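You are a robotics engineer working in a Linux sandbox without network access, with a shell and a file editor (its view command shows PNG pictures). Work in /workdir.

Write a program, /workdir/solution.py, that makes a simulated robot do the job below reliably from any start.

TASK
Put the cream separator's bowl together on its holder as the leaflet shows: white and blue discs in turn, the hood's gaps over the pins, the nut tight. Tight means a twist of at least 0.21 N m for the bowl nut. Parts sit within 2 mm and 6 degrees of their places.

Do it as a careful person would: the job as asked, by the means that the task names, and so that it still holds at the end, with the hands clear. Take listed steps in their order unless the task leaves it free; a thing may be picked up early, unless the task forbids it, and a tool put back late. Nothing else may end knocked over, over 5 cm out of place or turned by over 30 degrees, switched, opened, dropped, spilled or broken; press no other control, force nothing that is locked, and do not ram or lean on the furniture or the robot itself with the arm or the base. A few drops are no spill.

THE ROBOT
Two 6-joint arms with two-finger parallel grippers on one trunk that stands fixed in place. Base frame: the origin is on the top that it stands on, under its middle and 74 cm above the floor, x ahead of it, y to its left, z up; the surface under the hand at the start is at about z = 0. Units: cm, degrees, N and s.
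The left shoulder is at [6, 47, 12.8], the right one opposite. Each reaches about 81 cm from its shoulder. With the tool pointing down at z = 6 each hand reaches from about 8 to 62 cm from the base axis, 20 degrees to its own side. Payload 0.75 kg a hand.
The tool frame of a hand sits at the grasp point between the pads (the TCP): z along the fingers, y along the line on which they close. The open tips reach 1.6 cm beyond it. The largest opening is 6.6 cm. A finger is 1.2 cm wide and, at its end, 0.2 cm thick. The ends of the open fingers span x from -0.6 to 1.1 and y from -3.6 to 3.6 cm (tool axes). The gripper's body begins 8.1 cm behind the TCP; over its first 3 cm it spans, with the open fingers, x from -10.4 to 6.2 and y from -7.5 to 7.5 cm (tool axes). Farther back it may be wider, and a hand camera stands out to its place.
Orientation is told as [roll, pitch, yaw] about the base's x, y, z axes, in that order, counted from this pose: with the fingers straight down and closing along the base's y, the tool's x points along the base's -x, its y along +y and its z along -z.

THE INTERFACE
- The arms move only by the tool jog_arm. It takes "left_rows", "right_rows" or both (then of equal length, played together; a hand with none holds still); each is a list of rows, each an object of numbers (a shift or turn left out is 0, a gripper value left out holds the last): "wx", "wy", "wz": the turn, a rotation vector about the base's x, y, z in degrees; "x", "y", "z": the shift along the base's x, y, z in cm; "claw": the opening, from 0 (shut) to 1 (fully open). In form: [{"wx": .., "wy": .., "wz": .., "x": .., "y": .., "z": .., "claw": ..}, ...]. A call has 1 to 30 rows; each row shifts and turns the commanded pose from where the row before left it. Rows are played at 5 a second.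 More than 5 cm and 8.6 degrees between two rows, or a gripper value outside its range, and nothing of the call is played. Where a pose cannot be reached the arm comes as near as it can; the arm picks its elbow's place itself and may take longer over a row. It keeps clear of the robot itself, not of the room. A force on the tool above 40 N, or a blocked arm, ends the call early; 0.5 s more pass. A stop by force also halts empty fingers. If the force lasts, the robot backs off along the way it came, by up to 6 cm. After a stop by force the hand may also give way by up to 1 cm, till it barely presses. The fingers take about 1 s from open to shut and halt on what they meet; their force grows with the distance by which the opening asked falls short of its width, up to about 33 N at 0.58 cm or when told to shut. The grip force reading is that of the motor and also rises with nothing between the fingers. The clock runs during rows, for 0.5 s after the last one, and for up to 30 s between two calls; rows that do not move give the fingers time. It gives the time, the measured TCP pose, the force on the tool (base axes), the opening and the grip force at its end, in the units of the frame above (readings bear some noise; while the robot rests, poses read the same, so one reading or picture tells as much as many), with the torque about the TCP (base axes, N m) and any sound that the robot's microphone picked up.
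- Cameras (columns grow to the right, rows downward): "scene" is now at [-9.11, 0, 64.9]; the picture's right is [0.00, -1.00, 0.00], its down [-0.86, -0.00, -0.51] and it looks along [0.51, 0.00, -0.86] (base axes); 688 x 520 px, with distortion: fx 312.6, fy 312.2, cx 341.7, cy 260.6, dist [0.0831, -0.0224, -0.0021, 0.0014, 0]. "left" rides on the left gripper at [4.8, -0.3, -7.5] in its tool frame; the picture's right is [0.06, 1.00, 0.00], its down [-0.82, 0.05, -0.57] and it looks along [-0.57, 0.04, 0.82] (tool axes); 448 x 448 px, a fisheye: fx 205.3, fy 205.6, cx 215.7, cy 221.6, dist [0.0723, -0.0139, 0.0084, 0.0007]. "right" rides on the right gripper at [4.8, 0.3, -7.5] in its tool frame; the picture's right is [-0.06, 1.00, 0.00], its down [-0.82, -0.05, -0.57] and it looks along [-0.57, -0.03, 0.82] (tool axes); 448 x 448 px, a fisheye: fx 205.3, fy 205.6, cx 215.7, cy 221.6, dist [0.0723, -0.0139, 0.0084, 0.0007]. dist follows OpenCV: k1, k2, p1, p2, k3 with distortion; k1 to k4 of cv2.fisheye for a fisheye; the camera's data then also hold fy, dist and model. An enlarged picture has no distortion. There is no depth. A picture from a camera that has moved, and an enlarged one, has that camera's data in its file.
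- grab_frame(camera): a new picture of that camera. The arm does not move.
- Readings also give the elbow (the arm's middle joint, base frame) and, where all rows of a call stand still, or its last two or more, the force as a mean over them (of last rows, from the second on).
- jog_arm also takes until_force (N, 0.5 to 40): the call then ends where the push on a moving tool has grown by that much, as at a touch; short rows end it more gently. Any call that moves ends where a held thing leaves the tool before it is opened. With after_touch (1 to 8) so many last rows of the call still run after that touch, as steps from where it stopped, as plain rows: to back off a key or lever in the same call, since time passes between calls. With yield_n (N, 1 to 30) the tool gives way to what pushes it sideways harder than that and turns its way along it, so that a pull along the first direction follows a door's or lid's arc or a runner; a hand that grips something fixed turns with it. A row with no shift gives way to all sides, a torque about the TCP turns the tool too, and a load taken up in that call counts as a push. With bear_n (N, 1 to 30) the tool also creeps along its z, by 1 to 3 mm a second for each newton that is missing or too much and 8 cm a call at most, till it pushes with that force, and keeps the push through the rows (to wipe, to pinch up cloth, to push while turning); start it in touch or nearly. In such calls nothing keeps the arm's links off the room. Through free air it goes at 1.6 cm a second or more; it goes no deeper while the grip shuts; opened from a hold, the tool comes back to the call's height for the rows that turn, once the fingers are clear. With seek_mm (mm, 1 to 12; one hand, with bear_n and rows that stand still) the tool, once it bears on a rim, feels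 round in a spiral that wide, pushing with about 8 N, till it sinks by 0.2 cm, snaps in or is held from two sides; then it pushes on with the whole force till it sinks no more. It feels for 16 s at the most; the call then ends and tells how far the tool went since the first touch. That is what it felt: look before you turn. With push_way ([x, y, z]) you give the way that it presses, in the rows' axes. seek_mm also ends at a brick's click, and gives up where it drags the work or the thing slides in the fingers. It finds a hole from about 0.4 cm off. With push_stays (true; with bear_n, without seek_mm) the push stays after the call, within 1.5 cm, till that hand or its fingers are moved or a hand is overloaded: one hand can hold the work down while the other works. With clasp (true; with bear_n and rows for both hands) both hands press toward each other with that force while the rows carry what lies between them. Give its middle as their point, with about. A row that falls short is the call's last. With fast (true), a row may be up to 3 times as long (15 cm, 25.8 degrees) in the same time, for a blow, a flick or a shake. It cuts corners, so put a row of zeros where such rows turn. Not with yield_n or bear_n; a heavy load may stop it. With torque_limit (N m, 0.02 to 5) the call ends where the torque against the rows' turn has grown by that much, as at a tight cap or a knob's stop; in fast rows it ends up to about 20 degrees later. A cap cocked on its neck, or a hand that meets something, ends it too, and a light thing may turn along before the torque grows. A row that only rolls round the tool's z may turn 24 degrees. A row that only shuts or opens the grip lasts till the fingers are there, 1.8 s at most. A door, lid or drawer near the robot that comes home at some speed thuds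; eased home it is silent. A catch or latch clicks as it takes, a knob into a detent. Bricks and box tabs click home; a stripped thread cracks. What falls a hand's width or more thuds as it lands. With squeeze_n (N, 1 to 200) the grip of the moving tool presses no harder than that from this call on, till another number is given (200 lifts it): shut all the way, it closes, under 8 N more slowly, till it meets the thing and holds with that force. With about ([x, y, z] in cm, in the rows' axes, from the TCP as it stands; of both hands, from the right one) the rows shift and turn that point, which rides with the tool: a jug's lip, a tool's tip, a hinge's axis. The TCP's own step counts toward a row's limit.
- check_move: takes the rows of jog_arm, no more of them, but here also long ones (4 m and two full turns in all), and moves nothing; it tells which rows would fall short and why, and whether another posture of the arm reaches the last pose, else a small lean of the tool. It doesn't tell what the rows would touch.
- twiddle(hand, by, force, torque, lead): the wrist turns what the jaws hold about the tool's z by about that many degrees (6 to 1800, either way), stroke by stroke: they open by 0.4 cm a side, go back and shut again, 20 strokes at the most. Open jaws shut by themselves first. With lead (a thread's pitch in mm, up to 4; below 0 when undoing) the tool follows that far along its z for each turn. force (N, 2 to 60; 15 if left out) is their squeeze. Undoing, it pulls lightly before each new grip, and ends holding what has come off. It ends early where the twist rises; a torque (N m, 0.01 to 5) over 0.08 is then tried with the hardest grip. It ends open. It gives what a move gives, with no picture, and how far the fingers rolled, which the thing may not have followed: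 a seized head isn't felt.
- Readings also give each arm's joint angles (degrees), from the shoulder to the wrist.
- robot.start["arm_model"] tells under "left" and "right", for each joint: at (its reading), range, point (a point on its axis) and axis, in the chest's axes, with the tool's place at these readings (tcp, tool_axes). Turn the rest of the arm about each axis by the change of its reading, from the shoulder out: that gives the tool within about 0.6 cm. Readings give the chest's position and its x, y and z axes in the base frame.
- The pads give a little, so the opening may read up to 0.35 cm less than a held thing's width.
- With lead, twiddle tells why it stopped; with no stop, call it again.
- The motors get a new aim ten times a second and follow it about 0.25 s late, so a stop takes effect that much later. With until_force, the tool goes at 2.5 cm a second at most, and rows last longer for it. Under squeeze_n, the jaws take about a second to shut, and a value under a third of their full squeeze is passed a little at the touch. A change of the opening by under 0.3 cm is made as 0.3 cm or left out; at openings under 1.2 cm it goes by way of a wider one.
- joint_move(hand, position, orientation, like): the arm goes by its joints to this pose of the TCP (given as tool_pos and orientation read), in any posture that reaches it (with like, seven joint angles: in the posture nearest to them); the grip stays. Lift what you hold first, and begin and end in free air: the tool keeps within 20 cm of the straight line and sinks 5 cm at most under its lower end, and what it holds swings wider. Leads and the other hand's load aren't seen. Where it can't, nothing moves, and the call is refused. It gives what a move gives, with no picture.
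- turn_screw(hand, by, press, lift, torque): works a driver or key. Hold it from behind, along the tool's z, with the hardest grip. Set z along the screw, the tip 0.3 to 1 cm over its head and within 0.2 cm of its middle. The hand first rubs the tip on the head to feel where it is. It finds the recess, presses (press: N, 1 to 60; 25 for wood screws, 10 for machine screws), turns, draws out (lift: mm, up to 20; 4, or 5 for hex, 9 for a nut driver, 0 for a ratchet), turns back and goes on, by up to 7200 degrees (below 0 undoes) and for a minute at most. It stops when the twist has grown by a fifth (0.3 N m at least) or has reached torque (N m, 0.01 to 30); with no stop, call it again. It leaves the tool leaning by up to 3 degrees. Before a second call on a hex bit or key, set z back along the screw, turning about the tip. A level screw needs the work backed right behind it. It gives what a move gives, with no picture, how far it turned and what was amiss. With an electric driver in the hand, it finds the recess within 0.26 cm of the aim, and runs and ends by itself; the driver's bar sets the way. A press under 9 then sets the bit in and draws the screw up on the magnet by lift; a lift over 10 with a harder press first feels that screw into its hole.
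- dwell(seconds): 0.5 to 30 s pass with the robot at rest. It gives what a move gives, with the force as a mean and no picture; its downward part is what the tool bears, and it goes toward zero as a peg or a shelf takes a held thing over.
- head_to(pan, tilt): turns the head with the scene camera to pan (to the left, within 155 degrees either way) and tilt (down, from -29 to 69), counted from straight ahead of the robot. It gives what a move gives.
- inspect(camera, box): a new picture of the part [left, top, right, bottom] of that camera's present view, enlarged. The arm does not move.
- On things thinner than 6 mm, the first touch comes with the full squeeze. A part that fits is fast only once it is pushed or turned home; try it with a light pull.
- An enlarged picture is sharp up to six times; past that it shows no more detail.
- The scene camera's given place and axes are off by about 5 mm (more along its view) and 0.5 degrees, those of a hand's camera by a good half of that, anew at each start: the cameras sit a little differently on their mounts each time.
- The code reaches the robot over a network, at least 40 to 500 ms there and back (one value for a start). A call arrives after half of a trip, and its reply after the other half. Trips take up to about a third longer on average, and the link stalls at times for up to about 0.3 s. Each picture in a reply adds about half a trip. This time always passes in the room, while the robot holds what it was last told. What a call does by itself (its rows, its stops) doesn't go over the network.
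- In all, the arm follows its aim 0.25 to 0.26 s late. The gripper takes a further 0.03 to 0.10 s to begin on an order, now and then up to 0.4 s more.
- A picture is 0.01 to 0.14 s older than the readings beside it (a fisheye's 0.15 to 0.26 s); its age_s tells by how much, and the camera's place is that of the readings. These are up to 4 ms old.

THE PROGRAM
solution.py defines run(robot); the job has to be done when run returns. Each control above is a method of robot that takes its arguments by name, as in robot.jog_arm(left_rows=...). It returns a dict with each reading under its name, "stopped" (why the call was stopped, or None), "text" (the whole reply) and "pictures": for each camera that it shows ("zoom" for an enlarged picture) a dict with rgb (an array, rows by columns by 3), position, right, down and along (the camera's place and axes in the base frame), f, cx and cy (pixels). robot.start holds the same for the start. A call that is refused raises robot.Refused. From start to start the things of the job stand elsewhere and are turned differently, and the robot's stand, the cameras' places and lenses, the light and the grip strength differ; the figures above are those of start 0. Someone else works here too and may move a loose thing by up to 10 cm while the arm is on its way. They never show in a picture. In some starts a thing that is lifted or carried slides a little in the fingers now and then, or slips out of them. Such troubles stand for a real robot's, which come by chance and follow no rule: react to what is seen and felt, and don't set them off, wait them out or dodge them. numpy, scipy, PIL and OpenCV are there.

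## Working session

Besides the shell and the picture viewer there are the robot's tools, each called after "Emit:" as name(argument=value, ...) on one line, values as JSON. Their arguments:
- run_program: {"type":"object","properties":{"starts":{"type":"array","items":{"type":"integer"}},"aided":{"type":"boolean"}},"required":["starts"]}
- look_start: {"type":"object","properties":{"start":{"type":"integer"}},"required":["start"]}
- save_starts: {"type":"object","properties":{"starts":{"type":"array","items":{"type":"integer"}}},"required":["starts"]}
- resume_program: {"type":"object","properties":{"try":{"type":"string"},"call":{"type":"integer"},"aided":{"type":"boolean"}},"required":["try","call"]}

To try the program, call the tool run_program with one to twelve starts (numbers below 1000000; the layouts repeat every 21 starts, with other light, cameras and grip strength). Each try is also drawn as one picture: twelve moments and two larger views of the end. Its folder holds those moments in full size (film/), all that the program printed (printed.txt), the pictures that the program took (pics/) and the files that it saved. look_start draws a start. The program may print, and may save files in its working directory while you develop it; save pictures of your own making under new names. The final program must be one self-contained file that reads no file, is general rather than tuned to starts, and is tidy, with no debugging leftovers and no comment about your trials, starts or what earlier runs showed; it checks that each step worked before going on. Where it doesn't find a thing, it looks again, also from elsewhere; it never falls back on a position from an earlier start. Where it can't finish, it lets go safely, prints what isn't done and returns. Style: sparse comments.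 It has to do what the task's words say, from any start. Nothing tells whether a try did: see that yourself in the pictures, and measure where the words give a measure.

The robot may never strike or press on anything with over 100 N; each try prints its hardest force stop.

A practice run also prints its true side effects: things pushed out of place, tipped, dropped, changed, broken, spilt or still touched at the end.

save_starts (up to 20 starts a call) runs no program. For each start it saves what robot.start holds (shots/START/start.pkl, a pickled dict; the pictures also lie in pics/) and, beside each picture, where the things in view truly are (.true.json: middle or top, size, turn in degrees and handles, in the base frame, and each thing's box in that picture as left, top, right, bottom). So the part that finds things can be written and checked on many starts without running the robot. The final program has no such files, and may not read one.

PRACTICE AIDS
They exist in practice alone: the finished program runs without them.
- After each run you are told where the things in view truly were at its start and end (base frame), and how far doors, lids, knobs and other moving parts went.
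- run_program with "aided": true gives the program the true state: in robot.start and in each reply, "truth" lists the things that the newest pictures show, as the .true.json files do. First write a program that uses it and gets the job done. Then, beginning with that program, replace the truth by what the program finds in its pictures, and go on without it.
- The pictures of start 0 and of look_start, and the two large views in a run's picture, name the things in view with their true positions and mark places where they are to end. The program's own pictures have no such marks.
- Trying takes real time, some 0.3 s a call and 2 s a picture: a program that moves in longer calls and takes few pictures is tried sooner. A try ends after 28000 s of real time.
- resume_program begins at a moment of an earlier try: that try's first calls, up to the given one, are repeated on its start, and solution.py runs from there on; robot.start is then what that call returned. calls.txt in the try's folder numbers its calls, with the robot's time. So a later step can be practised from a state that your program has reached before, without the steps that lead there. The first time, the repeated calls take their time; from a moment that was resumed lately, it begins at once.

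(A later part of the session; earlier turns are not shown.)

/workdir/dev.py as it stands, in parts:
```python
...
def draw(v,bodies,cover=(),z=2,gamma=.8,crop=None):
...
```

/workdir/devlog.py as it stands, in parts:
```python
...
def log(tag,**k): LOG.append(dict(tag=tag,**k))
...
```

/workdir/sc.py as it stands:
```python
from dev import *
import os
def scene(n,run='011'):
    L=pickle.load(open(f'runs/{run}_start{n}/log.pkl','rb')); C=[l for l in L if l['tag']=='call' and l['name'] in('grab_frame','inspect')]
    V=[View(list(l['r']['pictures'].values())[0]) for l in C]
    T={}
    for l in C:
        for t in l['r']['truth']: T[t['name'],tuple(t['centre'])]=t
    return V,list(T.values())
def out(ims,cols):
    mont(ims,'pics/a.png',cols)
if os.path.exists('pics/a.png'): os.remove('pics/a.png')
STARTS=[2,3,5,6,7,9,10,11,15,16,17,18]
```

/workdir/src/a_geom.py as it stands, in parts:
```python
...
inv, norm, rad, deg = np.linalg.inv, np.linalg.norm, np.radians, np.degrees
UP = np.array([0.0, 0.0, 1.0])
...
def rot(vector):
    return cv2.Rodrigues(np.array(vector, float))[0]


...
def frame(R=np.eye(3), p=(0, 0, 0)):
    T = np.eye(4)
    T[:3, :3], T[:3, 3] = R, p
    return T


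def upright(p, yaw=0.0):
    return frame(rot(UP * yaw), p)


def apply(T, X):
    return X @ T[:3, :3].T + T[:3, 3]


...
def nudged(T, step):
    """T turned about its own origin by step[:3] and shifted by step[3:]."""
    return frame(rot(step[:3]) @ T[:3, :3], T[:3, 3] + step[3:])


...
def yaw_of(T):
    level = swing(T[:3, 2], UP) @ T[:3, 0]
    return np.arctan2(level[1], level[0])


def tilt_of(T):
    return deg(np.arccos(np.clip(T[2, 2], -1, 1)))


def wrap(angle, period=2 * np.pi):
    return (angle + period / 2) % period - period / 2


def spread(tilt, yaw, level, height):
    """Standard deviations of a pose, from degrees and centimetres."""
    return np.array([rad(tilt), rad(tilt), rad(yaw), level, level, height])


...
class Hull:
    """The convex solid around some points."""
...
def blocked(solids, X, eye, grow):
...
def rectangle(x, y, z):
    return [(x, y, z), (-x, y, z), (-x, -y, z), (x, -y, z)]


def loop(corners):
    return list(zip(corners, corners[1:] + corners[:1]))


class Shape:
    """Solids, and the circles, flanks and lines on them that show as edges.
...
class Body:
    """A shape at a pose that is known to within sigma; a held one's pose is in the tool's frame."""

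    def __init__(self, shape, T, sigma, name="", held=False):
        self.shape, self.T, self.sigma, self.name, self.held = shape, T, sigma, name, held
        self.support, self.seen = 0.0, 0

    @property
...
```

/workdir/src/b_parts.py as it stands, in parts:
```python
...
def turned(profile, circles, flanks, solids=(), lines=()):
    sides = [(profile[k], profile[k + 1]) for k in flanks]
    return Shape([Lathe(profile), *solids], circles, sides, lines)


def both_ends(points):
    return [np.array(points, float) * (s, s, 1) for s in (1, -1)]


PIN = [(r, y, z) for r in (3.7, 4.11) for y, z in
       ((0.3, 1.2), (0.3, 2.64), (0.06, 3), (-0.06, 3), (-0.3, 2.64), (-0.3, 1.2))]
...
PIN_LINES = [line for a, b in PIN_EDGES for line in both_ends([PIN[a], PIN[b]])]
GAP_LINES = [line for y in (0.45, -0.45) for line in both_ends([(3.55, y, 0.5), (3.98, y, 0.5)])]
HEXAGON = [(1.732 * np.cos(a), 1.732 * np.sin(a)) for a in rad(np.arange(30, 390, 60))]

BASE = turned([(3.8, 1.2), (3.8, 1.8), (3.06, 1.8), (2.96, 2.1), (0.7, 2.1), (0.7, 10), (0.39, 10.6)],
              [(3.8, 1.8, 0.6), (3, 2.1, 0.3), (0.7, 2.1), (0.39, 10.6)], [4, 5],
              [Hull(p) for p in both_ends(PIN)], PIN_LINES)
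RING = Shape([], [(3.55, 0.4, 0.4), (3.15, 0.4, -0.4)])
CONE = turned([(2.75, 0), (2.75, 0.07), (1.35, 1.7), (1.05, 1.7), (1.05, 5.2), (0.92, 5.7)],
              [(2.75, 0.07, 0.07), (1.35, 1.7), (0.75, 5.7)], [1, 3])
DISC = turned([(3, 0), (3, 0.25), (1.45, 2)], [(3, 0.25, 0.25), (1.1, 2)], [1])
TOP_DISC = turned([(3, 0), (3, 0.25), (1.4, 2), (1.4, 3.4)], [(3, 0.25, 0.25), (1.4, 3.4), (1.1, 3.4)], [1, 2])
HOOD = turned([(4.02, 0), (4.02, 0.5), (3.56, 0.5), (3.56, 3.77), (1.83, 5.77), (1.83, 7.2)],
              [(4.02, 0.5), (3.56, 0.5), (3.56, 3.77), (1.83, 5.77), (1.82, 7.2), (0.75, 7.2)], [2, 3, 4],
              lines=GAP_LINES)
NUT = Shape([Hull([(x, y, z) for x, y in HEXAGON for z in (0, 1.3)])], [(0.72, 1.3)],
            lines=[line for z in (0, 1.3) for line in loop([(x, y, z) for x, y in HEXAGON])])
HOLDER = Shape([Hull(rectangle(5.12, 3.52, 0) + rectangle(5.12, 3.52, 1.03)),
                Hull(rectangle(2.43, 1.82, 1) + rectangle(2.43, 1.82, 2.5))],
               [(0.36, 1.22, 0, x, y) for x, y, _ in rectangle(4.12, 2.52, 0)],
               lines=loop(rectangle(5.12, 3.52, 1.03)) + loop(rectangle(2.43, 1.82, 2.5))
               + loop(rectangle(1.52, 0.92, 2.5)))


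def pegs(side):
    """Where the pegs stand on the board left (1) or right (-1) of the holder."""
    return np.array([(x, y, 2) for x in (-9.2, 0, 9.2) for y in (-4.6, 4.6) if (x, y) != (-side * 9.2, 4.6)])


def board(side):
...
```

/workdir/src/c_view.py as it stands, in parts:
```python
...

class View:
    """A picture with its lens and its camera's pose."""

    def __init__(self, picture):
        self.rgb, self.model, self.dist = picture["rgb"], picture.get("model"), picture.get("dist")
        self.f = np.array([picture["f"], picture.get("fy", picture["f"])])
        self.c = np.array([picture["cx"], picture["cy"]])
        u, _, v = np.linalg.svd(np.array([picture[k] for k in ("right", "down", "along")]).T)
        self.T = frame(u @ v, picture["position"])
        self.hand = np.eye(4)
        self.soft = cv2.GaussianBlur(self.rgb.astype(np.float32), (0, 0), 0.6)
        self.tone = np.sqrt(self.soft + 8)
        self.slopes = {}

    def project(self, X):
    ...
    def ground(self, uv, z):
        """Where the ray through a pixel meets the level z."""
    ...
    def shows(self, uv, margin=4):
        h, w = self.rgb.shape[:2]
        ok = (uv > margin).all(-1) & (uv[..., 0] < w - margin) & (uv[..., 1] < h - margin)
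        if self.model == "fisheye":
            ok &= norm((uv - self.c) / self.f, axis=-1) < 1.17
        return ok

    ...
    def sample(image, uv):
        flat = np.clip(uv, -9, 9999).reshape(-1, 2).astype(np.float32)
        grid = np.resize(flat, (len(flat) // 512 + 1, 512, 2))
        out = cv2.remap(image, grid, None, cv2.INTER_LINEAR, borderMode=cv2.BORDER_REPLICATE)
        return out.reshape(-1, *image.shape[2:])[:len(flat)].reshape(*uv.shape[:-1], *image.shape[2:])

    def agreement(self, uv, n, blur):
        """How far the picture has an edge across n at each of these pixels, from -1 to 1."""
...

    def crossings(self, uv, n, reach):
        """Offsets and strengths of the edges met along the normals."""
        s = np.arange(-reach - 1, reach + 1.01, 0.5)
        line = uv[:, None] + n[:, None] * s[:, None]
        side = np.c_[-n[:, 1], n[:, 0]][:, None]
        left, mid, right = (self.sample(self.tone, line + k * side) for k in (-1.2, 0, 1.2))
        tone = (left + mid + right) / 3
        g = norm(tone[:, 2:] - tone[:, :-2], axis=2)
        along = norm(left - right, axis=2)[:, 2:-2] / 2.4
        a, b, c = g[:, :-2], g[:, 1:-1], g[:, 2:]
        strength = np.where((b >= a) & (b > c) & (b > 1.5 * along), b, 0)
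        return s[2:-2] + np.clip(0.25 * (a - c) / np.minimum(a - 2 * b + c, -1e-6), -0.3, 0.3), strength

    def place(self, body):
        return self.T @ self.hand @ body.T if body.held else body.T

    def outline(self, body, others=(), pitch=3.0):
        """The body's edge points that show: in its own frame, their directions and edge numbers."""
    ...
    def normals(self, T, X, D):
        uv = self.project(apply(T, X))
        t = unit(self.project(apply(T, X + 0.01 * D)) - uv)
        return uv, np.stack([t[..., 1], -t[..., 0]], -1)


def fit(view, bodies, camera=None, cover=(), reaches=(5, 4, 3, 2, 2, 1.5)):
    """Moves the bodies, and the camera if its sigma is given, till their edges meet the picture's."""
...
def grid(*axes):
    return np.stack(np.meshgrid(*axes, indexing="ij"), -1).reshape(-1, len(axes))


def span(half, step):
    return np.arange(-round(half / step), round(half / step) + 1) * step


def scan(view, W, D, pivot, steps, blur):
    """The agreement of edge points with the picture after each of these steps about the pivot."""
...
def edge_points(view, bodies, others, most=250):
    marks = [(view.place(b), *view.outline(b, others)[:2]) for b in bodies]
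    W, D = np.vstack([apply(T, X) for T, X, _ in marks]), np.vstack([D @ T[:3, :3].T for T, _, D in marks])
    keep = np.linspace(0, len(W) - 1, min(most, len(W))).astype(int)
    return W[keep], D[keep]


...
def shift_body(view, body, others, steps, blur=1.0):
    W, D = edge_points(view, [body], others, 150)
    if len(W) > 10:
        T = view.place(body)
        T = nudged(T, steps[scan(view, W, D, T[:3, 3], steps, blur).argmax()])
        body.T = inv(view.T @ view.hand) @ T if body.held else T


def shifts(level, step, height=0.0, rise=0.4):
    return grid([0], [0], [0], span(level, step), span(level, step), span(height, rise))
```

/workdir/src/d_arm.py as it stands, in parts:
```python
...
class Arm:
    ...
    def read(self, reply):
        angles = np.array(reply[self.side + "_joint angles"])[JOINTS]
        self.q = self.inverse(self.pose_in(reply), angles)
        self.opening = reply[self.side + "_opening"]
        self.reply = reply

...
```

View /workdir/pics/a.png

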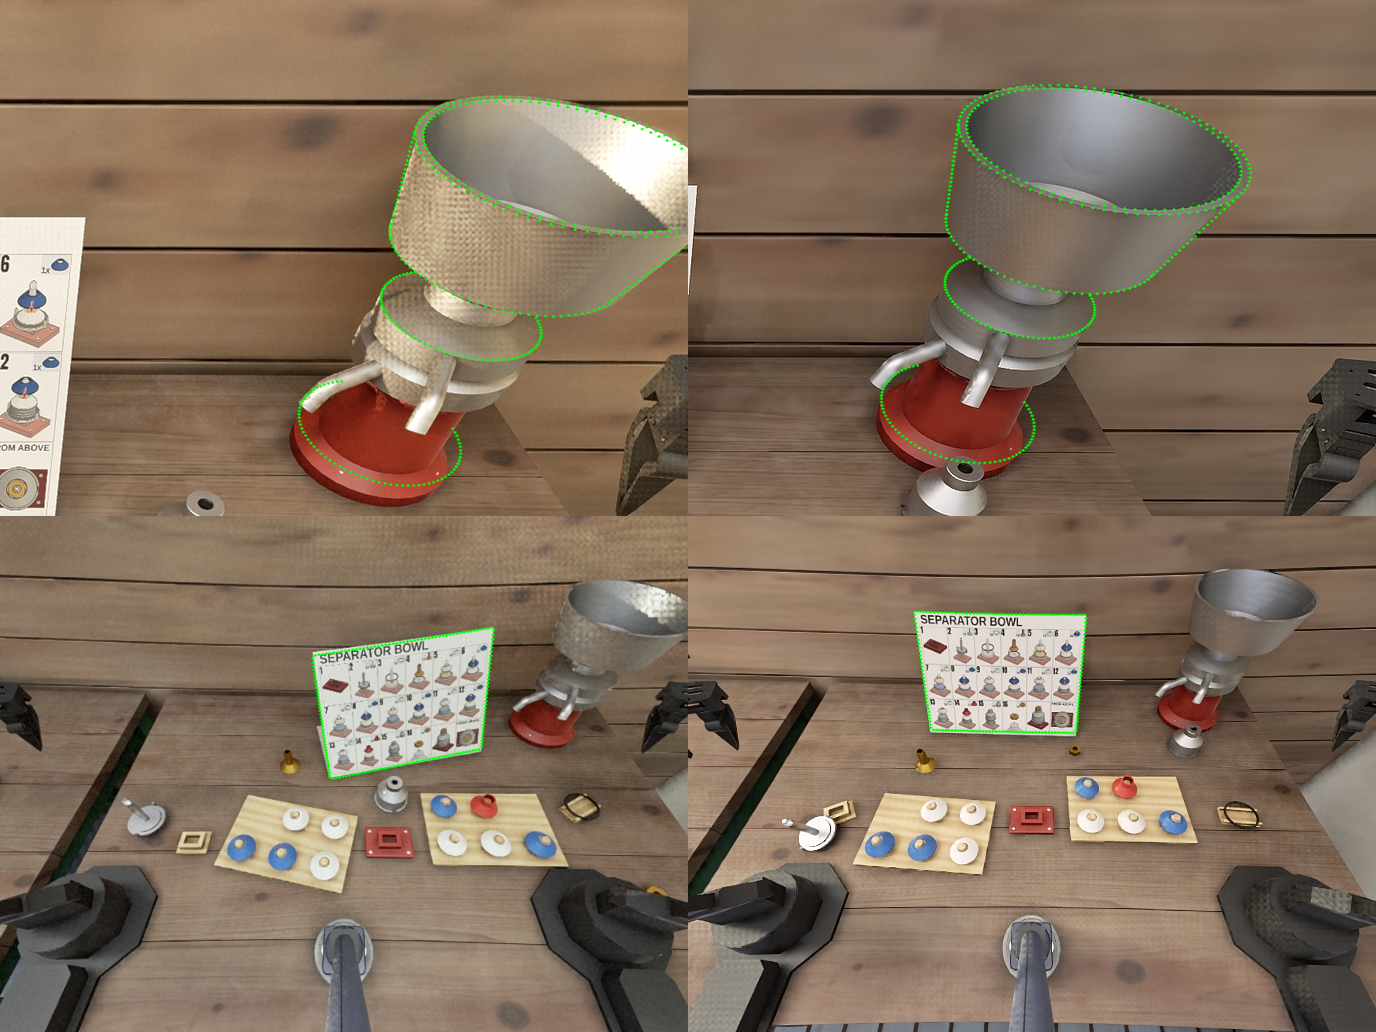

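```bash
cd /workdir; python3 - <<'E'
s=open('src/b_parts.py').read()
a=s.index("BASE = turned("); b=s.index("def pegs(side)")
new='''BASE = turned([(3.8, 1.2), (3.8, 1.8), (3.06, 1.8), (2.96, 2.1), (0.7, 2.1), (0.7, 10), (0.39, 10.6)],
              [(3.8, 1.8, 0.6), (3, 2.1, 0.3), (0.7, 2.1), (0.39, 10.6)], [4, 5],
              [Hull(p) for p in both_ends(PIN)], PIN_LINES)
RING = Shape([], [(3.55, 0.4, 0.4), (3.15, 0.4, -0.4)])
CONE = turned([(2.75, 0), (2.75, 0.07), (1.35, 1.7), (1.05, 1.7), (1.05, 5.2), (0.92, 5.7)],
              [(2.75, 0.07, 0.07), (1.35, 1.7), (0.75, 5.7)], [1, 3])
DISC = turned([(3, 0), (3, 0.25), (1.45, 2)], [(3, 0.25, 0.25), (1.1, 2)], [1])
TOP_DISC = turned([(3, 0), (3, 0.25), (1.4, 2), (1.4, 3.4)], [(3, 0.25, 0.25), (1.4, 3.4), (1.1, 3.4)], [1, 2])
HOOD = turned([(4.02, 0), (4.02, 0.5), (3.56, 0.5), (3.56, 3.77), (1.83, 5.77), (1.83, 7.2)],
              [(4.02, 0.5), (3.56, 0.5), (3.56, 3.77), (1.83, 5.77), (1.82, 7.2), (0.75, 7.2)], [2, 3, 4],
              lines=GAP_LINES)
NUT = Shape([Hull([(x, y, z) for x, y in HEXAGON for z in (0, 1.3)])], [(0.72, 1.3)],
            lines=[line for z in (0, 1.3) for line in loop([(x, y, z) for x, y in HEXAGON])])
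HOLDER = Shape([Hull(rectangle(5.12, 3.52, 0) + rectangle(5.12, 3.52, 1.03)),
                Hull(rectangle(2.43, 1.82, 1) + rectangle(2.43, 1.82, 2.5))],
               [(0.36, 1.22, 0, x, y) for x, y, _ in rectangle(4.12, 2.52, 0)],
               lines=loop(rectangle(5.12, 3.52, 1.03)) + loop(rectangle(2.43, 1.82, 2.5))
               + loop(rectangle(1.52, 0.92, 2.5)))
RING_REST = Shape([], lines=[[(-4, y, 1.3), (4, y, 1.3)] for y in (-1.8, -1.2, 1.2, 1.8)] + loop(rectangle(4, 2.2, 0.4)))
MACHINE = turned([(8.7, 0), (8.7, 1.2), (6.3, 2.7), (5.2, 12), (7.15, 12), (7.15, 18.7), (3, 18.7), (3, 25),
                  (9.45, 25), (11.55, 33.3)], [(8.7, 1.2, 1.2), (7.15, 18.7), (9.45, 25), (11.55, 33.3), (10.85, 33.3)], [8])
LEAFLET = Shape([], lines=loop([(21, 0, 0.5), (-21, 0, 0.5), (-21, 14.1, 26.5), (21, 14.1, 26.5)]))


'''
s=s[:a]+new+s[b:]
s+='''

def rings(profile, count=12):
    a = np.arange(count) * 2 * np.pi / count
    return np.vstack([np.c_[r * np.cos(a), r * np.sin(a), np.full(count, z)] for r, z in profile])


class Kind:
    """What a thing looks like: its edges, its colour and where that shows, its bulk and its symmetry."""

    def __init__(self, name, shape, colour, skin, bulk, period=0):
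        self.name, self.shape, self.colour, self.period = name, shape, colour, rad(period)
        self.skin, self.bulk = rings(skin), rings(bulk)
        self.middle = self.skin.mean(0)
        self.radius, self.height = np.max(bulk, axis=0)


HOLDER_KIND = Kind("holder", HOLDER, "red", [(3, 1.03), (1.7, 2.5)], [(5.1, 0), (2.4, 2.5)], 180)
MACHINE_KIND = Kind("separator", MACHINE, "red", [(7.5, 2), (6, 6)], [(8.7, 0)])
KINDS = {kind.name: kind for kind in (
    Kind("base", BASE, "steel", [(3.4, 1.8), (2, 2.1), (0.7, 4)], [(1.1, 0), (3.9, 1.2), (4.1, 3), (0.7, 6), (0.4, 10.6)], 180),
    Kind("ring", RING, "black", [(3.35, 0.4)], [(3.55, 0), (3.55, 0.4)]),
    Kind("cone", CONE, "brass", [(2, 0.95), (1.05, 3)], [(2.75, 0), (1.1, 3), (1, 5.7)]),
    Kind("white disc", DISC, "white", [(2.2, 1.15)], [(3, 0), (1.45, 2)]),
    Kind("blue disc", DISC, "blue", [(2.2, 1.15)], [(3, 0), (1.45, 2)]),
    Kind("top disc", TOP_DISC, "red", [(2.2, 1.15), (1.4, 2.7)], [(3, 0), (1.4, 3.4)]),
    Kind("hood", HOOD, "steel", [(2.7, 4.8), (1.3, 7.2)], [(4, 0), (3.56, 3.8), (1.83, 7.2)], 180),
    Kind("nut", NUT, "brass", [(1.15, 1.3)], [(1.7, 0), (1.7, 1.3)], 60))}
'''
open('src/b_parts.py','w').write(s)
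s=open('src/a_geom.py').read()
s=s.replace('''    def __init__(self, shape, T, sigma, name="", held=False):
        self.shape, self.T, self.sigma, self.name, self.held = shape, T, sigma, name, held
        self.support, self.seen = 0.0, 0
''','''    def __init__(self, shape, T, sigma=np.zeros(6), kind=None, held=False):
        self.shape, self.T, self.sigma, self.kind, self.held = shape, T, sigma, kind, held
        self.support, self.seen = 0.0, 0

    def copy(self):
        return Body(self.shape, self.T.copy(), self.sigma, self.kind, self.held)
''')
open('src/a_geom.py','w').write(s)
s=open('src/c_view.py').read()
s=s.replace('''        self.slopes = {}
''','''        self.slopes, self.tints = {}, {}
''').replace('''    def crossings(self''','''    def tint(self, colour):
        """How far each pixel has this colour, from 0 to 1."""
        if not self.tints:
            c = np.log(self.soft + 6)
            red, blue, light = c[..., 0] - c[..., 1], c[..., 2] - c[..., 1], c.mean(2)
            light = light - np.median(light[light > 3.6])
            grey = ramp(blue - red, 0.45, 0.25)
            self.tints = {"brass": ramp(blue, -0.5, -0.75), "blue": ramp(blue - red, 0.25, 0.5),
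                          "red": ramp(red, 0.6, 0.85) * ramp(blue, -0.9, -0.6), "black": ramp(light, -0.4, -0.8),
                          "white": ramp(blue - red, -0.38, -0.22) * ramp(light, -0.4, 0) * grey,
                          "steel": ramp(blue - red + 0.3 * light, -0.5, 0.1) * ramp(light, -0.8, -0.3) * grey}
        return self.tints[colour]

    def scale(self, p):
        return self.f[0] / norm(p - self.T[:3, 3])

    def crossings(self''').replace('''class View:''','''def ramp(values, zero, one):
    return np.clip((values - zero) / (one - zero), 0, 1)


class View:''')
s+='''

def turn_body(view, body, others, angles, blur=0):
    """Turns a body about its own axis to where its edges agree best."""
    start, scores = body.T, []
    for angle in angles:
        body.T = start @ upright((0, 0, 0), angle)
        X, D, E = view.outline(body, others, 2.0)
        straight = E >= len(body.shape.circles)
        scores.append(view.agreement(*view.normals(view.place(body), X[straight], D[straight]), blur).sum()
                      / (straight.sum() + 10) if straight.any() else -1)
    body.T = start @ upright((0, 0, 0), angles[np.argmax(scores)])


def likeness(view, body, others=()):
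    """How well a body's edges and colour agree with the picture; about 0 for chance and 1 at best."""
    T, kind = view.place(body), body.kind
    X, D, _ = view.outline(body, others)
    if len(X) < 12:
        return 0.0
    edges = view.agreement(*view.normals(T, X, D), 0).mean()
    if kind is None or kind.colour == "steel":
        return edges
    skin = apply(T, kind.skin)
    for other in (body, *others):
        back = inv(view.place(other))
        skin = skin[~blocked(other.shape.solids, apply(back, skin), apply(back, view.T[:3, 3]), -0.15)]
    if len(skin) < 2:
        return edges * (T[2, 2] < 0.3)
    return edges * ramp(view.sample(view.tint(kind.colour), view.project(skin)).mean(), 0.1, 0.45)


def blobs(view, kind, level, count):
    """Pixels where a patch of about the kind's size and colour lies over the bench."""
    size = kind.radius * view.scale(view.ground(np.array(view.rgb.shape[1::-1]) / 2, 0)) / 2
    small = cv2.resize(view.tint(kind.colour), None, fx=0.5, fy=0.5, interpolation=cv2.INTER_AREA)
    if kind.shape is RING:
        small = np.minimum(small, cv2.morphologyEx(small, cv2.MORPH_TOPHAT, np.ones((7, 7))))
    peak = cv2.GaussianBlur(small, (0, 0), 0.6 * size) - 0.8 * cv2.GaussianBlur(small, (0, 0), 1.5 * size)
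    tops = np.argwhere((peak >= cv2.dilate(peak, np.ones((int(size) + 2,) * 2))) & (peak > 0.02))
    found = []
    for v, u in sorted(tops, key=lambda top: -peak[tuple(top)]):
        uv = np.array([u, v]) * 2 + 0.5
        p = view.ground(uv, level + kind.middle[2])
        if view.shows(uv) and -8 < p[0] < 72 and abs(p[1]) < 76 and norm(view.project(p) - uv) < 3:
            found.append((peak[v, u], uv, p))
        if len(found) == count:
            break
    return found


def attitudes(kind, tilts):
    yaws = np.arange(0, kind.period, rad(12 if kind.shape is NUT else 5)) if kind.shape in (NUT, HOLDER) else [0]
    out = []
    for tilt in rad(tilts):
        count = max(1, round(30 * np.sin(tilt)))
        for a in np.arange(count) * 2 * np.pi / count:
            out += [rot([tilt * np.cos(a), tilt * np.sin(a), 0]) @ rot(UP * yaw) for yaw in yaws]
    return out


def rough_pose(view, kind, uv, level, turns, others):
    """The best of these attitudes for a thing that rests on the level near a pixel, and its score."""
    best, half = (-1, None), 0.5 + 0.5 * kind.radius
    for R in turns:
        height = level - ((kind.bulk - kind.middle) @ R.T)[:, 2].min()
        middle = view.ground(uv, height)
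        body = Body(kind.shape, frame(R, middle - R @ kind.middle), kind=kind)
        W, D = edge_points(view, [body], others, 70)
        if len(W) > 12:
            steps = shifts(half, half / 10)
            scores = scan(view, W, D, middle, steps, max(1, round(view.scale(middle) * half / 16)))
            if scores.max() > best[0]:
                body.T = nudged(body.T, steps[scores.argmax()])
                best = scores.max(), body
    return best


def refine(view, body, others, tilt):
    """Brings a body that is roughly right onto the picture's edges."""
    steps = grid(*[span(rad(tilt), rad(2))] * 2, [0], *[span(0.3, 0.1)] * 2, [0])
    steps[:, 3:] -= np.cross(steps[:, :3], view.place(body)[:3, :3] @ body.kind.middle)
    shift_body(view, body, others, steps)
    fit(view, [body], None, others, (3, 2))
    if body.kind.period:
        turn_body(view, body, others, np.arange(0, body.kind.period, rad(2.5)))
    fit(view, [body], None, others, (3, 2, 2, 1.5))


def find(views, kind, level=0.0, tilts=(0,), count=1, known=(), covers=()):
    """The things of a kind that show best in these views, each with its likeness as its support."""
    spots = sorted(((*blob, view) for view in views for blob in blobs(view, kind, level, count + 8)),
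                   key=lambda spot: -spot[0])
    chosen, turns = [], attitudes(kind, tilts)
    for _, uv, p, view in spots:
        margin = min(*uv, *(view.rgb.shape[1::-1] - uv)) / view.scale(p)
        twin = [c for c in chosen if norm(c[0] - p) < 2.5]
        if twin and twin[0][1] < min(margin, kind.radius + 3):
            twin[0][1:] = margin, uv, view
        elif not twin and len(chosen) < 2 * count + 8 and all(norm((p - b.p)[:2]) > 2 for b in known):
            chosen.append([p, margin, uv, view])
    rough = [(*rough_pose(view, kind, uv, level, turns, covers), view) for _, _, uv, view in chosen]
    found = []
    for _, body, view in sorted(rough, key=lambda r: -r[0])[:count + 4]:
        if body is not None:
            body.sigma = spread(4 if len(tilts) > 1 else 0.3, 3, 0.5, 0.15)
            refine(view, body, covers, 6 if len(tilts) > 1 else 0)
            body.support, body.view = likeness(view, body, covers), view
            found.append(body)
    best = []
    for body in sorted(found, key=lambda b: -b.support):
        if all(norm((body.p - b.p)[:2]) > 2.5 for b in best):
            best.append(body)
    return best[:count]
'''
open('src/c_view.py','w').write(s)
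E
cat > t10.py <<'E'
from sc import *
import time
N={'base':('bowl base',5.3),'cone':('distributor cone',2.85),'hood':('bowl hood',3.6),'nut':('bowl nut',.65),'ring':('sealing ring',.2),'white disc':('white disc',1),'blue disc':('blue disc',1),'top disc':('red top disc',1.7)}
A={'base':(0,(0,11,22),1),'cone':(0,(0,11,22),1),'hood':(0,(0,11),1),'nut':(0,(0,),1),'ring':(1.3,(0,),1),'white disc':(2,(0,),5),'blue disc':(2,(0,),4),'top disc':(2,(0,),1)}
for k in sys.argv[1:]:
  print(k)
  for n in STARTS:
    V,T=scene(n); t0=time.time()
    if k in('holder','machine'):
        F=find(V[1:7] if k=='holder' else V[:1],HOLDER_KIND if k=='holder' else MACHINE_KIND,count=2); print(n,[(b.p[:2],round(deg(yaw_of(b.T))),round(b.support,2)) for b in F],'%.1fs'%(time.time()-t0)); continue
    lv,ti,c=A[k]; F=find(V[1:7],KINDS[k],lv,ti,c+1); s=f'{n:2d} {time.time()-t0:.1f}s'
    for b in F:
        m=apply(b.T,UP*N[k][1]); t=min([t for t in T if t['name']==N[k][0]],key=lambda t:norm(m-t['centre'])); e=norm((m-t['centre'])[:2])
        s+=f' | {b.support:.2f} e{e:.1f}'+(f" t{tilt_of(b.T):.0f}/{t['tilt']}" if c==1 and e<3 else '')+(f" y{deg(wrap(yaw_of(b.T)-rad(t['yaw']),b.kind.period)):.0f}" if b.kind.period and e<3 else '')
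    print(s)
E
export OMP_NUM_THREADS=1; python3 t10.py holder machine base cone > /tmp/o1 & python3 t10.py hood nut ring "white disc" "blue disc" "top disc" > /tmp/o2; wait; paste <(cat /tmp/o1 | cut -c1-130) | cat; cat /tmp/o2
```

```text
holder
2 [(array([26.46, -5.07]), 90, np.float64(0.8)), (array([ 30.27, -25.15]), 100, np.float64(0.15))] 1.3s
3 [(array([27.45,  4.94]), 91, np.float64(0.89)), (array([ 59.92, -40.89]), 61, np.float64(0.19))] 1.4s
5 [(array([26.1 , -5.56]), 91, np.float64(0.85)), (array([ 29.29, -24.33]), -165, np.float64(0.17))] 1.2s
6 [(array([ 21.95, -10.7 ]), 89, np.float64(0.87)), (array([ 31.78, -32.24]), 94, np.float64(0.26))] 1.2s
7 [(array([26.19, -0.36]), 90, np.float64(0.87)), (array([ 35.13, -22.24]), -90, np.float64(0.22))] 1.2s
9 [(array([ 20.79, -10.41]), 90, np.float64(0.88)), (array([ 29.91, -31.53]), -90, np.float64(0.27))] 1.2s
10 [(array([26.01,  5.09]), 90, np.float64(0.88)), (array([ 35.95, -16.14]), 83, np.float64(0.27))] 1.3s
11 [(array([21.26, -9.5 ]), 90, np.float64(0.87)), (array([ 32.98, -28.58]), 95, np.float64(0.28))] 1.4s
15 [(array([25.26,  4.85]), 89, np.float64(0.88)), (array([ 34.69, -15.64]), 96, np.float64(0.21))] 1.4s
16 [(array([21.56, -9.51]), 90, np.float64(0.86)), (array([ 32.84, -31.91]), -88, np.float64(0.28))] 1.4s
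17 [(array([27.3 , -0.13]), 90, np.float64(0.89)), (array([ 36.38, -21.11]), -99, np.float64(0.27))] 1.3s
18 [(array([26.96, -4.29]), 90, np.float64(0.84)), (array([ 34.68, -26.48]), 93, np.float64(0.23))] 1.2s
machine
2 [(array([ 63.53, -51.02]), 0, np.float64(0.74)), (array([27.32, -5.19]), 0, np.float64(0.02))] 0.1s
3 [(array([ 64.52, -41.06]), 0, np.float64(0.63)), (array([27.29,  8.64]), 0, np.float64(0.11))] 0.1s
5 [(array([ 64.79, -53.14]), 0, np.float64(0.56)), (array([26.1 , -7.06]), 0, np.float64(0.05))] 0.1s
6 [(array([ 58.57, -56.95]), 0, np.float64(0.67)), (array([ 24.68, -10.21]), 0, np.float64(0.11))] 0.1s
7 [(array([ 62.61, -46.61]), 0, np.float64(0.65)), (array([25.84, -0.5 ]), 0, np.float64(0.01))] 0.1s
9 [(array([ 57.17, -56.52]), 1, np.float64(0.6)), (array([ 24.5 , -36.52]), 0, np.float64(0.05))] 0.2s
10 [(array([ 62.83, -40.98]), 0, np.float64(0.65)), (array([25.85,  6.97]), 0, np.float64(0.04))] 0.1s
11 [(array([ 57.97, -55.33]), 0, np.float64(0.66)), (array([ 24.5, -12.5]), 0, np.float64(0.16))] 0.1s
15 [(array([ 61.41, -41.5 ]), 0, np.float64(0.67)), (array([ 35.95, -13.54]), 0, np.float64(0.04))] 0.1s
16 [(array([ 58.16, -55.28]), 0, np.float64(0.63)), (array([ 34.56, -28.77]), 0, np.float64(0.04))] 0.1s
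17 [(array([ 63.81, -46.19]), 0, np.float64(0.62)), (array([30.05,  3.32]), 0, np.float64(0.11))] 0.1s
18 [(array([ 63.96, -50.27]), 0, np.float64(0.64)), (array([ 28.06, -32.  ]), 0, np.float64(0.03))] 0.2s
base
 2 2.1s | 0.74 e0.3 t13/12 y-0 | 0.41 e32.7
 3 2.0s | 0.75 e1.0 t0/0 y-0 | 0.37 e68.9
 5 2.0s | 0.58 e0.7 t1/0 y0 | 0.38 e78.0
 6 2.0s | 0.67 e1.0 t0/0 y81 | 0.39 e27.9
 7 1.9s | 0.73 e0.2 t12/11 y-0 | 0.38 e24.9
 9 1.9s | 0.74 e0.4 t0/0 y0 | 0.40 e43.0
10 2.0s | 0.69 e0.8 t0/0 y-0 | 0.38 e63.1
11 1.9s | 0.70 e1.0 t22/22 y-61 | 0.39 e69.2
15 1.9s | 0.74 e0.2 t1/0 y-1 | 0.39 e32.2
16 1.9s | 0.70 e0.7 t1/0 y0 | 0.39 e34.3
17 1.8s | 0.67 e0.9 t0/0 y0 | 0.41 e31.1
18 1.9s | 0.62 e1.4 t1/0 y1 | 0.38 e59.9
cone
 2 0.9s | 0.78 e0.3 t0/0 | 0.09 e44.0
 3 0.6s | 0.76 e1.1 t12/12 | 0.22 e77.1
 5 0.8s | 0.78 e0.9 t0/0 | 0.02 e22.8
 6 0.8s | 0.81 e1.1 t0/0 | 0.25 e47.3
 7 0.7s | 0.79 e0.4 t0/0 | 0.12 e22.1
 9 0.9s | 0.79 e0.7 t1/0 | 0.02 e29.1
10 0.5s | 0.76 e0.7 t13/12 | 0.26 e78.8
11 0.9s | 0.74 e0.9 t0/0 | 0.08 e17.6
15 0.9s | 0.76 e0.7 t1/0 | 0.34 e63.1
16 0.8s | 0.83 e0.7 t1/0 | 0.22 e45.4
17 0.7s | 0.82 e0.9 t19/19 | 0.24 e76.4
18 0.9s | 0.83 e0.9 t1/0 | 0.01 e22.5
hood
 2 1.4s | 0.81 e0.2 t1/0 y-0 | 0.44 e47.7
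 3 1.3s | 0.41 e1.1 t3/11 y-4 | 0.34 e46.6
 5 1.3s | 0.76 e0.7 t1/0 y-14 | 0.36 e45.6
 6 1.3s | 0.71 e0.6 t7/0 y8 | 0.34 e25.5
 7 1.2s | 0.50 e64.2 | 0.48 e1.6 t12/0 y-0
 9 1.2s | 0.89 e1.3 t0/0 y0 | 0.37 e18.0
10 1.2s | 0.71 e1.6 t6/0 y6 | 0.38 e15.4
11 1.2s | 0.76 e1.4 t0/0 y1 | 0.39 e96.9
15 1.2s | 0.77 e2.1 t0/0 y-6 | 0.37 e56.1
16 1.2s | 0.76 e1.0 t14/14 y0 | 0.41 e84.7
17 1.2s | 0.42 e0.5 t11/0 y2 | 0.38 e44.8
18 1.2s | 0.47 e56.1 | 0.44 e1.2 t11/0 y2
nut
 2 0.5s | 0.78 e0.3 t0/0 y1 | 0.35 e48.0
 3 0.5s | 0.86 e1.2 t0/0 y0 | 0.34 e77.3
 5 0.5s | 0.89 e0.8 t0/0 y-0 | 0.46 e63.6
 6 0.5s | 0.93 e0.6 t0/0 y-0 | 0.30 e45.8
 7 0.5s | 0.92 e0.6 t0/0 y-0 | 0.15 e20.5
 9 0.6s | 0.33 e79.5 | 0.31 e1.1 t0/0 y-1
10 0.5s | 0.94 e0.5 t0/0 y1 | 0.17 e82.3
11 0.5s | 0.86 e0.6 t0/0 y1 | 0.33 e43.2
15 0.5s | 0.96 e1.5 t0/0 y-0 | 0.49 e69.0
16 0.5s | 0.74 e0.7 t0/0 y-0 | 0.33 e46.6
17 0.5s | 0.92 e0.7 t0/0 y0 | 0.39 e75.7
18 0.6s | 0.82 e1.0 t0/0 y-0 | 0.31 e56.8
ring
 2 0.4s | 0.40 e56.5 | 0.40 e0.7 t0/0
 3 0.4s | 0.83 e1.4 t0/0 | 0.08 e44.7
 5 0.5s | 0.78 e1.1 t0/0 | 0.22 e45.9
 6 0.4s | 0.86 e1.2 t0/0 | 0.29 e30.0
 7 0.5s | 0.84 e0.7 t0/0 | 0.14 e54.3
 9 0.4s | 0.83 e1.1 t1/0 | 0.27 e98.1
10 0.5s | 0.86 e0.2 t0/0 | 0.26 e17.8
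11 0.4s | 0.82 e0.6 t0/0 | 0.28 e29.6
15 0.5s | 0.51 e25.7 | 0.25 e39.1
16 0.4s | 0.55 e1.5 t1/0 | 0.22 e54.2
17 0.5s | 0.89 e0.9 t0/0 | 0.34 e28.0
18 0.5s | 0.77 e1.1 t1/0 | 0.13 e48.1
white disc
 2 0.6s | 0.95 e0.2 | 0.95 e0.2 | 0.94 e0.2 | 0.93 e0.2 | 0.93 e0.3 | 0.69 e9.2
 3 0.5s | 0.96 e0.9 | 0.96 e0.9 | 0.96 e0.9 | 0.95 e1.0 | 0.95 e0.9 | 0.49 e30.5
 5 0.5s | 0.95 e0.8 | 0.94 e0.9 | 0.94 e0.8 | 0.92 e0.8 | 0.91 e0.8 | 0.51 e38.1
 6 0.6s | 0.96 e0.6 | 0.95 e0.6 | 0.95 e0.7 | 0.95 e0.7 | 0.94 e0.8 | 0.40 e27.0
 7 0.5s | 0.96 e0.6 | 0.96 e0.5 | 0.95 e0.5 | 0.95 e0.5 | 0.93 e0.5 | 0.39 e30.6
 9 0.5s | 0.96 e0.8 | 0.96 e1.0 | 0.95 e0.9 | 0.95 e0.9 | 0.94 e0.9 | 0.37 e14.9
10 0.5s | 0.96 e0.7 | 0.96 e0.8 | 0.95 e0.9 | 0.95 e0.9 | 0.94 e0.8 | 0.38 e21.2
11 0.5s | 0.96 e0.8 | 0.96 e0.8 | 0.96 e0.7 | 0.96 e0.8 | 0.96 e0.7 | 0.39 e34.2
15 0.5s | 0.97 e0.9 | 0.96 e1.0 | 0.95 e1.5 | 0.95 e0.8 | 0.94 e1.3 | 0.44 e33.0
16 0.5s | 0.96 e0.6 | 0.96 e0.5 | 0.95 e0.5 | 0.95 e0.5 | 0.94 e0.6 | 0.44 e26.2
17 0.5s | 0.96 e0.5 | 0.96 e0.6 | 0.95 e0.5 | 0.95 e0.6 | 0.95 e0.6 | 0.41 e29.2
18 0.5s | 0.95 e0.9 | 0.95 e0.8 | 0.94 e0.9 | 0.93 e0.9 | 0.93 e0.8 | 0.43 e29.5
blue disc
 2 0.4s | 0.92 e0.2 | 0.92 e0.3 | 0.90 e0.3 | 0.89 e0.3 | 0.02 e39.1
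 3 0.3s | 0.95 e1.3 | 0.94 e1.2 | 0.94 e1.1 | 0.89 e1.3 | 0.00 e39.5
 5 0.4s | 0.91 e1.0 | 0.90 e0.8 | 0.88 e0.7 | 0.88 e0.8 | 0.06 e37.5
 6 0.3s | 0.95 e0.8 | 0.95 e0.8 | 0.94 e1.0 | 0.94 e1.0 | 0.07 e40.1
 7 0.3s | 0.94 e0.5 | 0.94 e0.3 | 0.94 e0.6 | 0.93 e0.3
 9 0.4s | 0.95 e0.7 | 0.95 e0.6 | 0.94 e0.9 | 0.94 e1.0 | 0.07 e30.9
10 0.5s | 0.95 e0.3 | 0.94 e0.4 | 0.94 e0.7 | 0.94 e0.6 | 0.09 e36.9
11 0.3s | 0.95 e0.8 | 0.93 e0.7 | 0.92 e0.5 | 0.91 e0.4 | 0.06 e40.9
15 0.4s | 0.94 e0.5 | 0.94 e1.1 | 0.94 e0.7 | 0.91 e1.4 | 0.06 e24.6
16 0.3s | 0.93 e0.6 | 0.92 e0.5 | 0.91 e0.5 | 0.90 e0.5 | 0.00 e37.3
17 0.3s | 0.95 e0.8 | 0.94 e0.8 | 0.94 e0.9 | 0.94 e0.8
18 0.4s | 0.92 e0.9 | 0.90 e1.2 | 0.90 e1.0 | 0.89 e1.1 | 0.00 e36.1
top disc
 2 0.3s | 0.82 e0.2 t0/0 | 0.33 e22.8
 3 0.4s | 0.79 e1.4 t0/0 | 0.34 e21.8
 5 0.3s | 0.81 e0.9 t0/0 | 0.31 e20.9
 6 0.3s | 0.84 e1.2 t0/0 | 0.28 e24.2
 7 0.3s | 0.83 e0.5 t0/0 | 0.34 e24.5
 9 0.3s | 0.84 e1.0 t0/0 | 0.31 e25.1
10 0.3s | 0.84 e0.3 t0/0 | 0.32 e23.8
11 0.3s | 0.75 e0.4 t0/0 | 0.29 e24.8
15 0.4s | 0.77 e1.2 t0/0 | 0.37 e24.8
16 0.3s | 0.77 e0.6 t0/0 | 0.32 e27.1
17 0.3s | 0.86 e0.9 t0/0 | 0.33 e22.7
18 0.3s | 0.79 e1.0 t1/0 | 0.27 e24.7
```

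```bash
cd /workdir; cat > t11.py <<'E'
from sc import *
ims=[]
for k,n in (('hood',3),('hood',7),('hood',17),('hood',18),('ring',2),('ring',15),('ring',16),('base',6)):
    V,T=scene(n); t=[t for t in T if k in t['name']][0]
    F=find(V[1:7],KINDS[k],1.3*(k=='ring'),(0,11) if k!='ring' else (0,),4); b=min(F,key=lambda b:norm(b.p[:2]-t['centre'][:2])); v=b.view
    if norm(b.p[:2]-t['centre'][:2])>4: v=V[1]
    im=draw(v,[b],z=2.5,crop=(t['centre'],170))
    for pk,uv,p in blobs(v,KINDS[k],1.3*(k=='ring'),9):
        u=(uv-v.project(np.array(t['centre'])))*2.5+170; cv2.circle(im,tuple(u.astype(int)),4,(0,0,255),-1)
    ims.append(im)
out(ims,4)
E
python3 t11.py
```

```text
(no output)
```

View /workdir/pics/a.png

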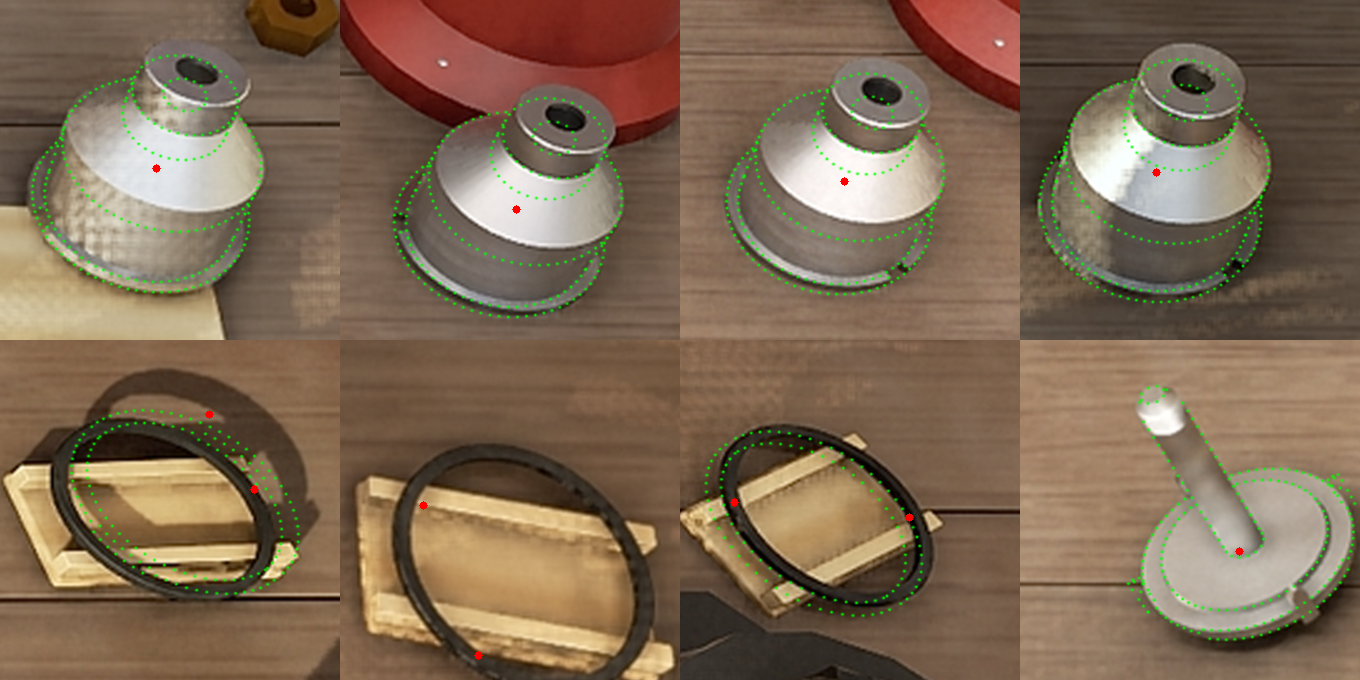

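```bash
cd /workdir; python3 - <<'E'
s=open('src/b_parts.py').read()
s=s.replace('[(2.7, 4.8), (1.3, 7.2)], [(4, 0)','[(3.56, 2), (2.7, 4.8), (1.3, 7.2)], [(4, 0)')
open('src/b_parts.py','w').write(s)
s=open('src/c_view.py').read()
s=s.replace('''    best, half = (-1, None), 0.5 + 0.5 * kind.radius
''','''    best, half = (-1, None), 0.5 + kind.radius * (1.1 if kind.shape is RING else 0.7)
    steps = shifts(half, max(0.2, half / 16))
''').replace('''            steps = shifts(half, half / 10)
            scores = scan(view, W, D, middle, steps, max(1, round(view.scale(middle) * half / 16)))''','''            scores = scan(view, W, D, middle, steps, max(1, round(view.scale(middle) * max(0.13, half / 25))))''')
a=s.index("def turn_body"); b=s.index("def likeness")
s=s[:a]+'''def turn_body(view, body, others, angles):
    """Turns a body about its own axis to where its straight edges show best; gives the lead over other turns."""
    start, scores = body.T, []
    for angle in angles:
        body.T = start @ upright((0, 0, 0), angle)
        X, D, E = view.outline(body, others, 2.0)
        uv, n = view.normals(view.place(body), X, D)
        mine = (E >= len(body.shape.circles)) & (E < len(body.shape.circles) + len(body.shape.lines))
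        uv, n = uv[mine], n[mine]
        contrast = norm(view.sample(view.tone, uv + 1.5 * n) - view.sample(view.tone, uv - 1.5 * n), axis=1)
        scores.append((view.agreement(uv, n, 0) * np.minimum(contrast, 2.5)).sum() / np.sqrt(len(uv) + 10))
    scores, best = np.array(scores), np.argmax(scores)
    body.T = start @ upright((0, 0, 0), angles[best])
    rivals = scores[abs(wrap(angles - angles[best], body.kind.period if body.kind else np.pi)) > rad(16)]
    return scores[best] - rivals.max() if len(rivals) else scores[best]


'''+s[b:]
s=s.replace("        turn_body(view, body, others, np.arange(0, body.kind.period, rad(2.5)))","        body.lead = turn_body(view, body, others, np.arange(0, body.kind.period, rad(2.5)))")
open('src/c_view.py','w').write(s)
t=open('t10.py').read()
t=t.replace(''':.0f}" if b.kind.period''',''':.0f} L{b.lead:.1f}" if b.kind.period''')
open('t10.py','w').write(t)
E
export OMP_NUM_THREADS=1; python3 t10.py base ring > /tmp/o1 & python3 t10.py hood nut > /tmp/o2; wait; paste /tmp/o1 /tmp/o2
```

```text
base	hood
 2 2.3s | 0.74 e0.3 t13/12 y-0 L1.1 | 0.36 e32.5	 2 1.3s | 0.80 e0.2 t1/0 y12 L0.2 | 0.46 e47.4
 3 2.1s | 0.75 e1.0 t0/0 y-0 L2.6 | 0.36 e68.9	 3 1.3s | 0.67 e0.8 t11/11 y1 L0.5 | 0.35 e46.7
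 5 2.1s | 0.58 e0.7 t1/0 y0 L0.8 | 0.38 e78.3	 5 1.2s | 0.75 e0.7 t1/0 y-14 L0.1 | 0.36 e45.6
 6 2.1s | 0.67 e1.0 t0/0 y81 L1.5 | 0.39 e40.0	 6 1.3s | 0.80 e0.6 t0/0 y-0 L0.8 | 0.38 e42.5
 7 2.1s | 0.73 e0.2 t12/11 y-0 L4.6 | 0.37 e25.6	 7 1.3s | 0.82 e1.0 t1/0 y0 L1.2 | 0.51 e64.2
 9 2.2s | 0.74 e0.5 t0/0 y0 L3.6 | 0.37 e42.3	 9 1.3s | 0.89 e1.2 t0/0 y0 L2.2 | 0.37 e17.9
10 2.3s | 0.67 e0.8 t0/0 y-0 L0.5 | 0.38 e63.2	10 1.3s | 0.79 e1.0 t1/0 y0 L2.1 | 0.50 e49.8
11 2.2s | 0.70 e0.9 t22/22 y-61 L3.4 | 0.36 e69.1	11 1.3s | 0.76 e1.3 t0/0 y1 L0.6 | 0.39 e37.9
15 2.3s | 0.74 e0.2 t1/0 y-1 L2.9 | 0.39 e32.2	15 1.4s | 0.76 e2.0 t0/0 y7 L0.2 | 0.38 e56.1
16 2.2s | 0.66 e0.7 t1/0 y63 L0.1 | 0.39 e34.3	16 1.3s | 0.76 e1.0 t14/14 y0 L0.4 | 0.41 e84.7
17 2.2s | 0.67 e0.9 t0/0 y0 L2.1 | 0.38 e31.2	17 1.3s | 0.75 e0.3 t1/0 y0 L1.2 | 0.33 e45.7
18 2.3s | 0.62 e1.4 t1/0 y1 L2.1 | 0.40 e59.9	18 1.3s | 0.77 e1.0 t1/0 y-0 L1.2 | 0.47 e56.0
ring	nut
 2 0.4s | 0.77 e0.3 t1/0 | 0.46 e57.7	 2 0.5s | 0.78 e0.3 t0/0 y1 L4.3 | 0.34 e47.9
 3 0.5s | 0.83 e1.4 t0/0 | 0.08 e44.7	 3 0.4s | 0.86 e1.2 t0/0 y0 L4.1 | 0.38 e77.4
 5 0.5s | 0.79 e1.1 t0/0 | 0.00 e24.2	 5 0.5s | 0.89 e0.8 t0/0 y0 L5.5 | 0.45 e63.6
 6 0.5s | 0.86 e1.2 t0/0 | 0.00 e92.1	 6 0.5s | 0.93 e0.6 t0/0 y-1 L6.9 | 0.30 e45.8
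 7 0.5s | 0.84 e0.7 t0/0 | 0.16 e54.3	 7 0.4s | 0.92 e0.6 t0/0 y-0 L6.3 | 0.15 e20.5
 9 0.5s | 0.83 e1.1 t1/0 | 0.05 e21.6	 9 0.5s | 0.31 e79.6 | 0.31 e1.1 t0/0 y-1 L3.1
10 0.5s | 0.86 e0.2 t0/0 | 0.25 e17.3	10 0.5s | 0.93 e0.5 t0/0 y-1 L7.3 | 0.12 e82.3
11 0.5s | 0.82 e0.5 t0/0 | 0.28 e29.6	11 0.5s | 0.86 e0.6 t0/0 y1 L5.2 | 0.33 e43.2
15 0.5s | 0.59 e25.7 | 0.26 e39.0	15 0.5s | 0.96 e1.5 t0/0 y-0 L6.8 | 0.48 e69.0
16 0.5s | 0.84 e0.8 t1/0 | 0.22 e54.2	16 0.5s | 0.74 e0.7 t0/0 y-0 L5.0 | 0.33 e46.6
17 0.5s | 0.89 e0.8 t0/0 | 0.34 e28.0	17 0.4s | 0.91 e0.7 t0/0 y-1 L5.5 | 0.39 e75.7
18 0.5s | 0.78 e1.1 t1/0 | 0.39 e59.2	18 0.5s | 0.82 e1.0 t0/0 y-0 L5.3 | 0.29 e70.7
```

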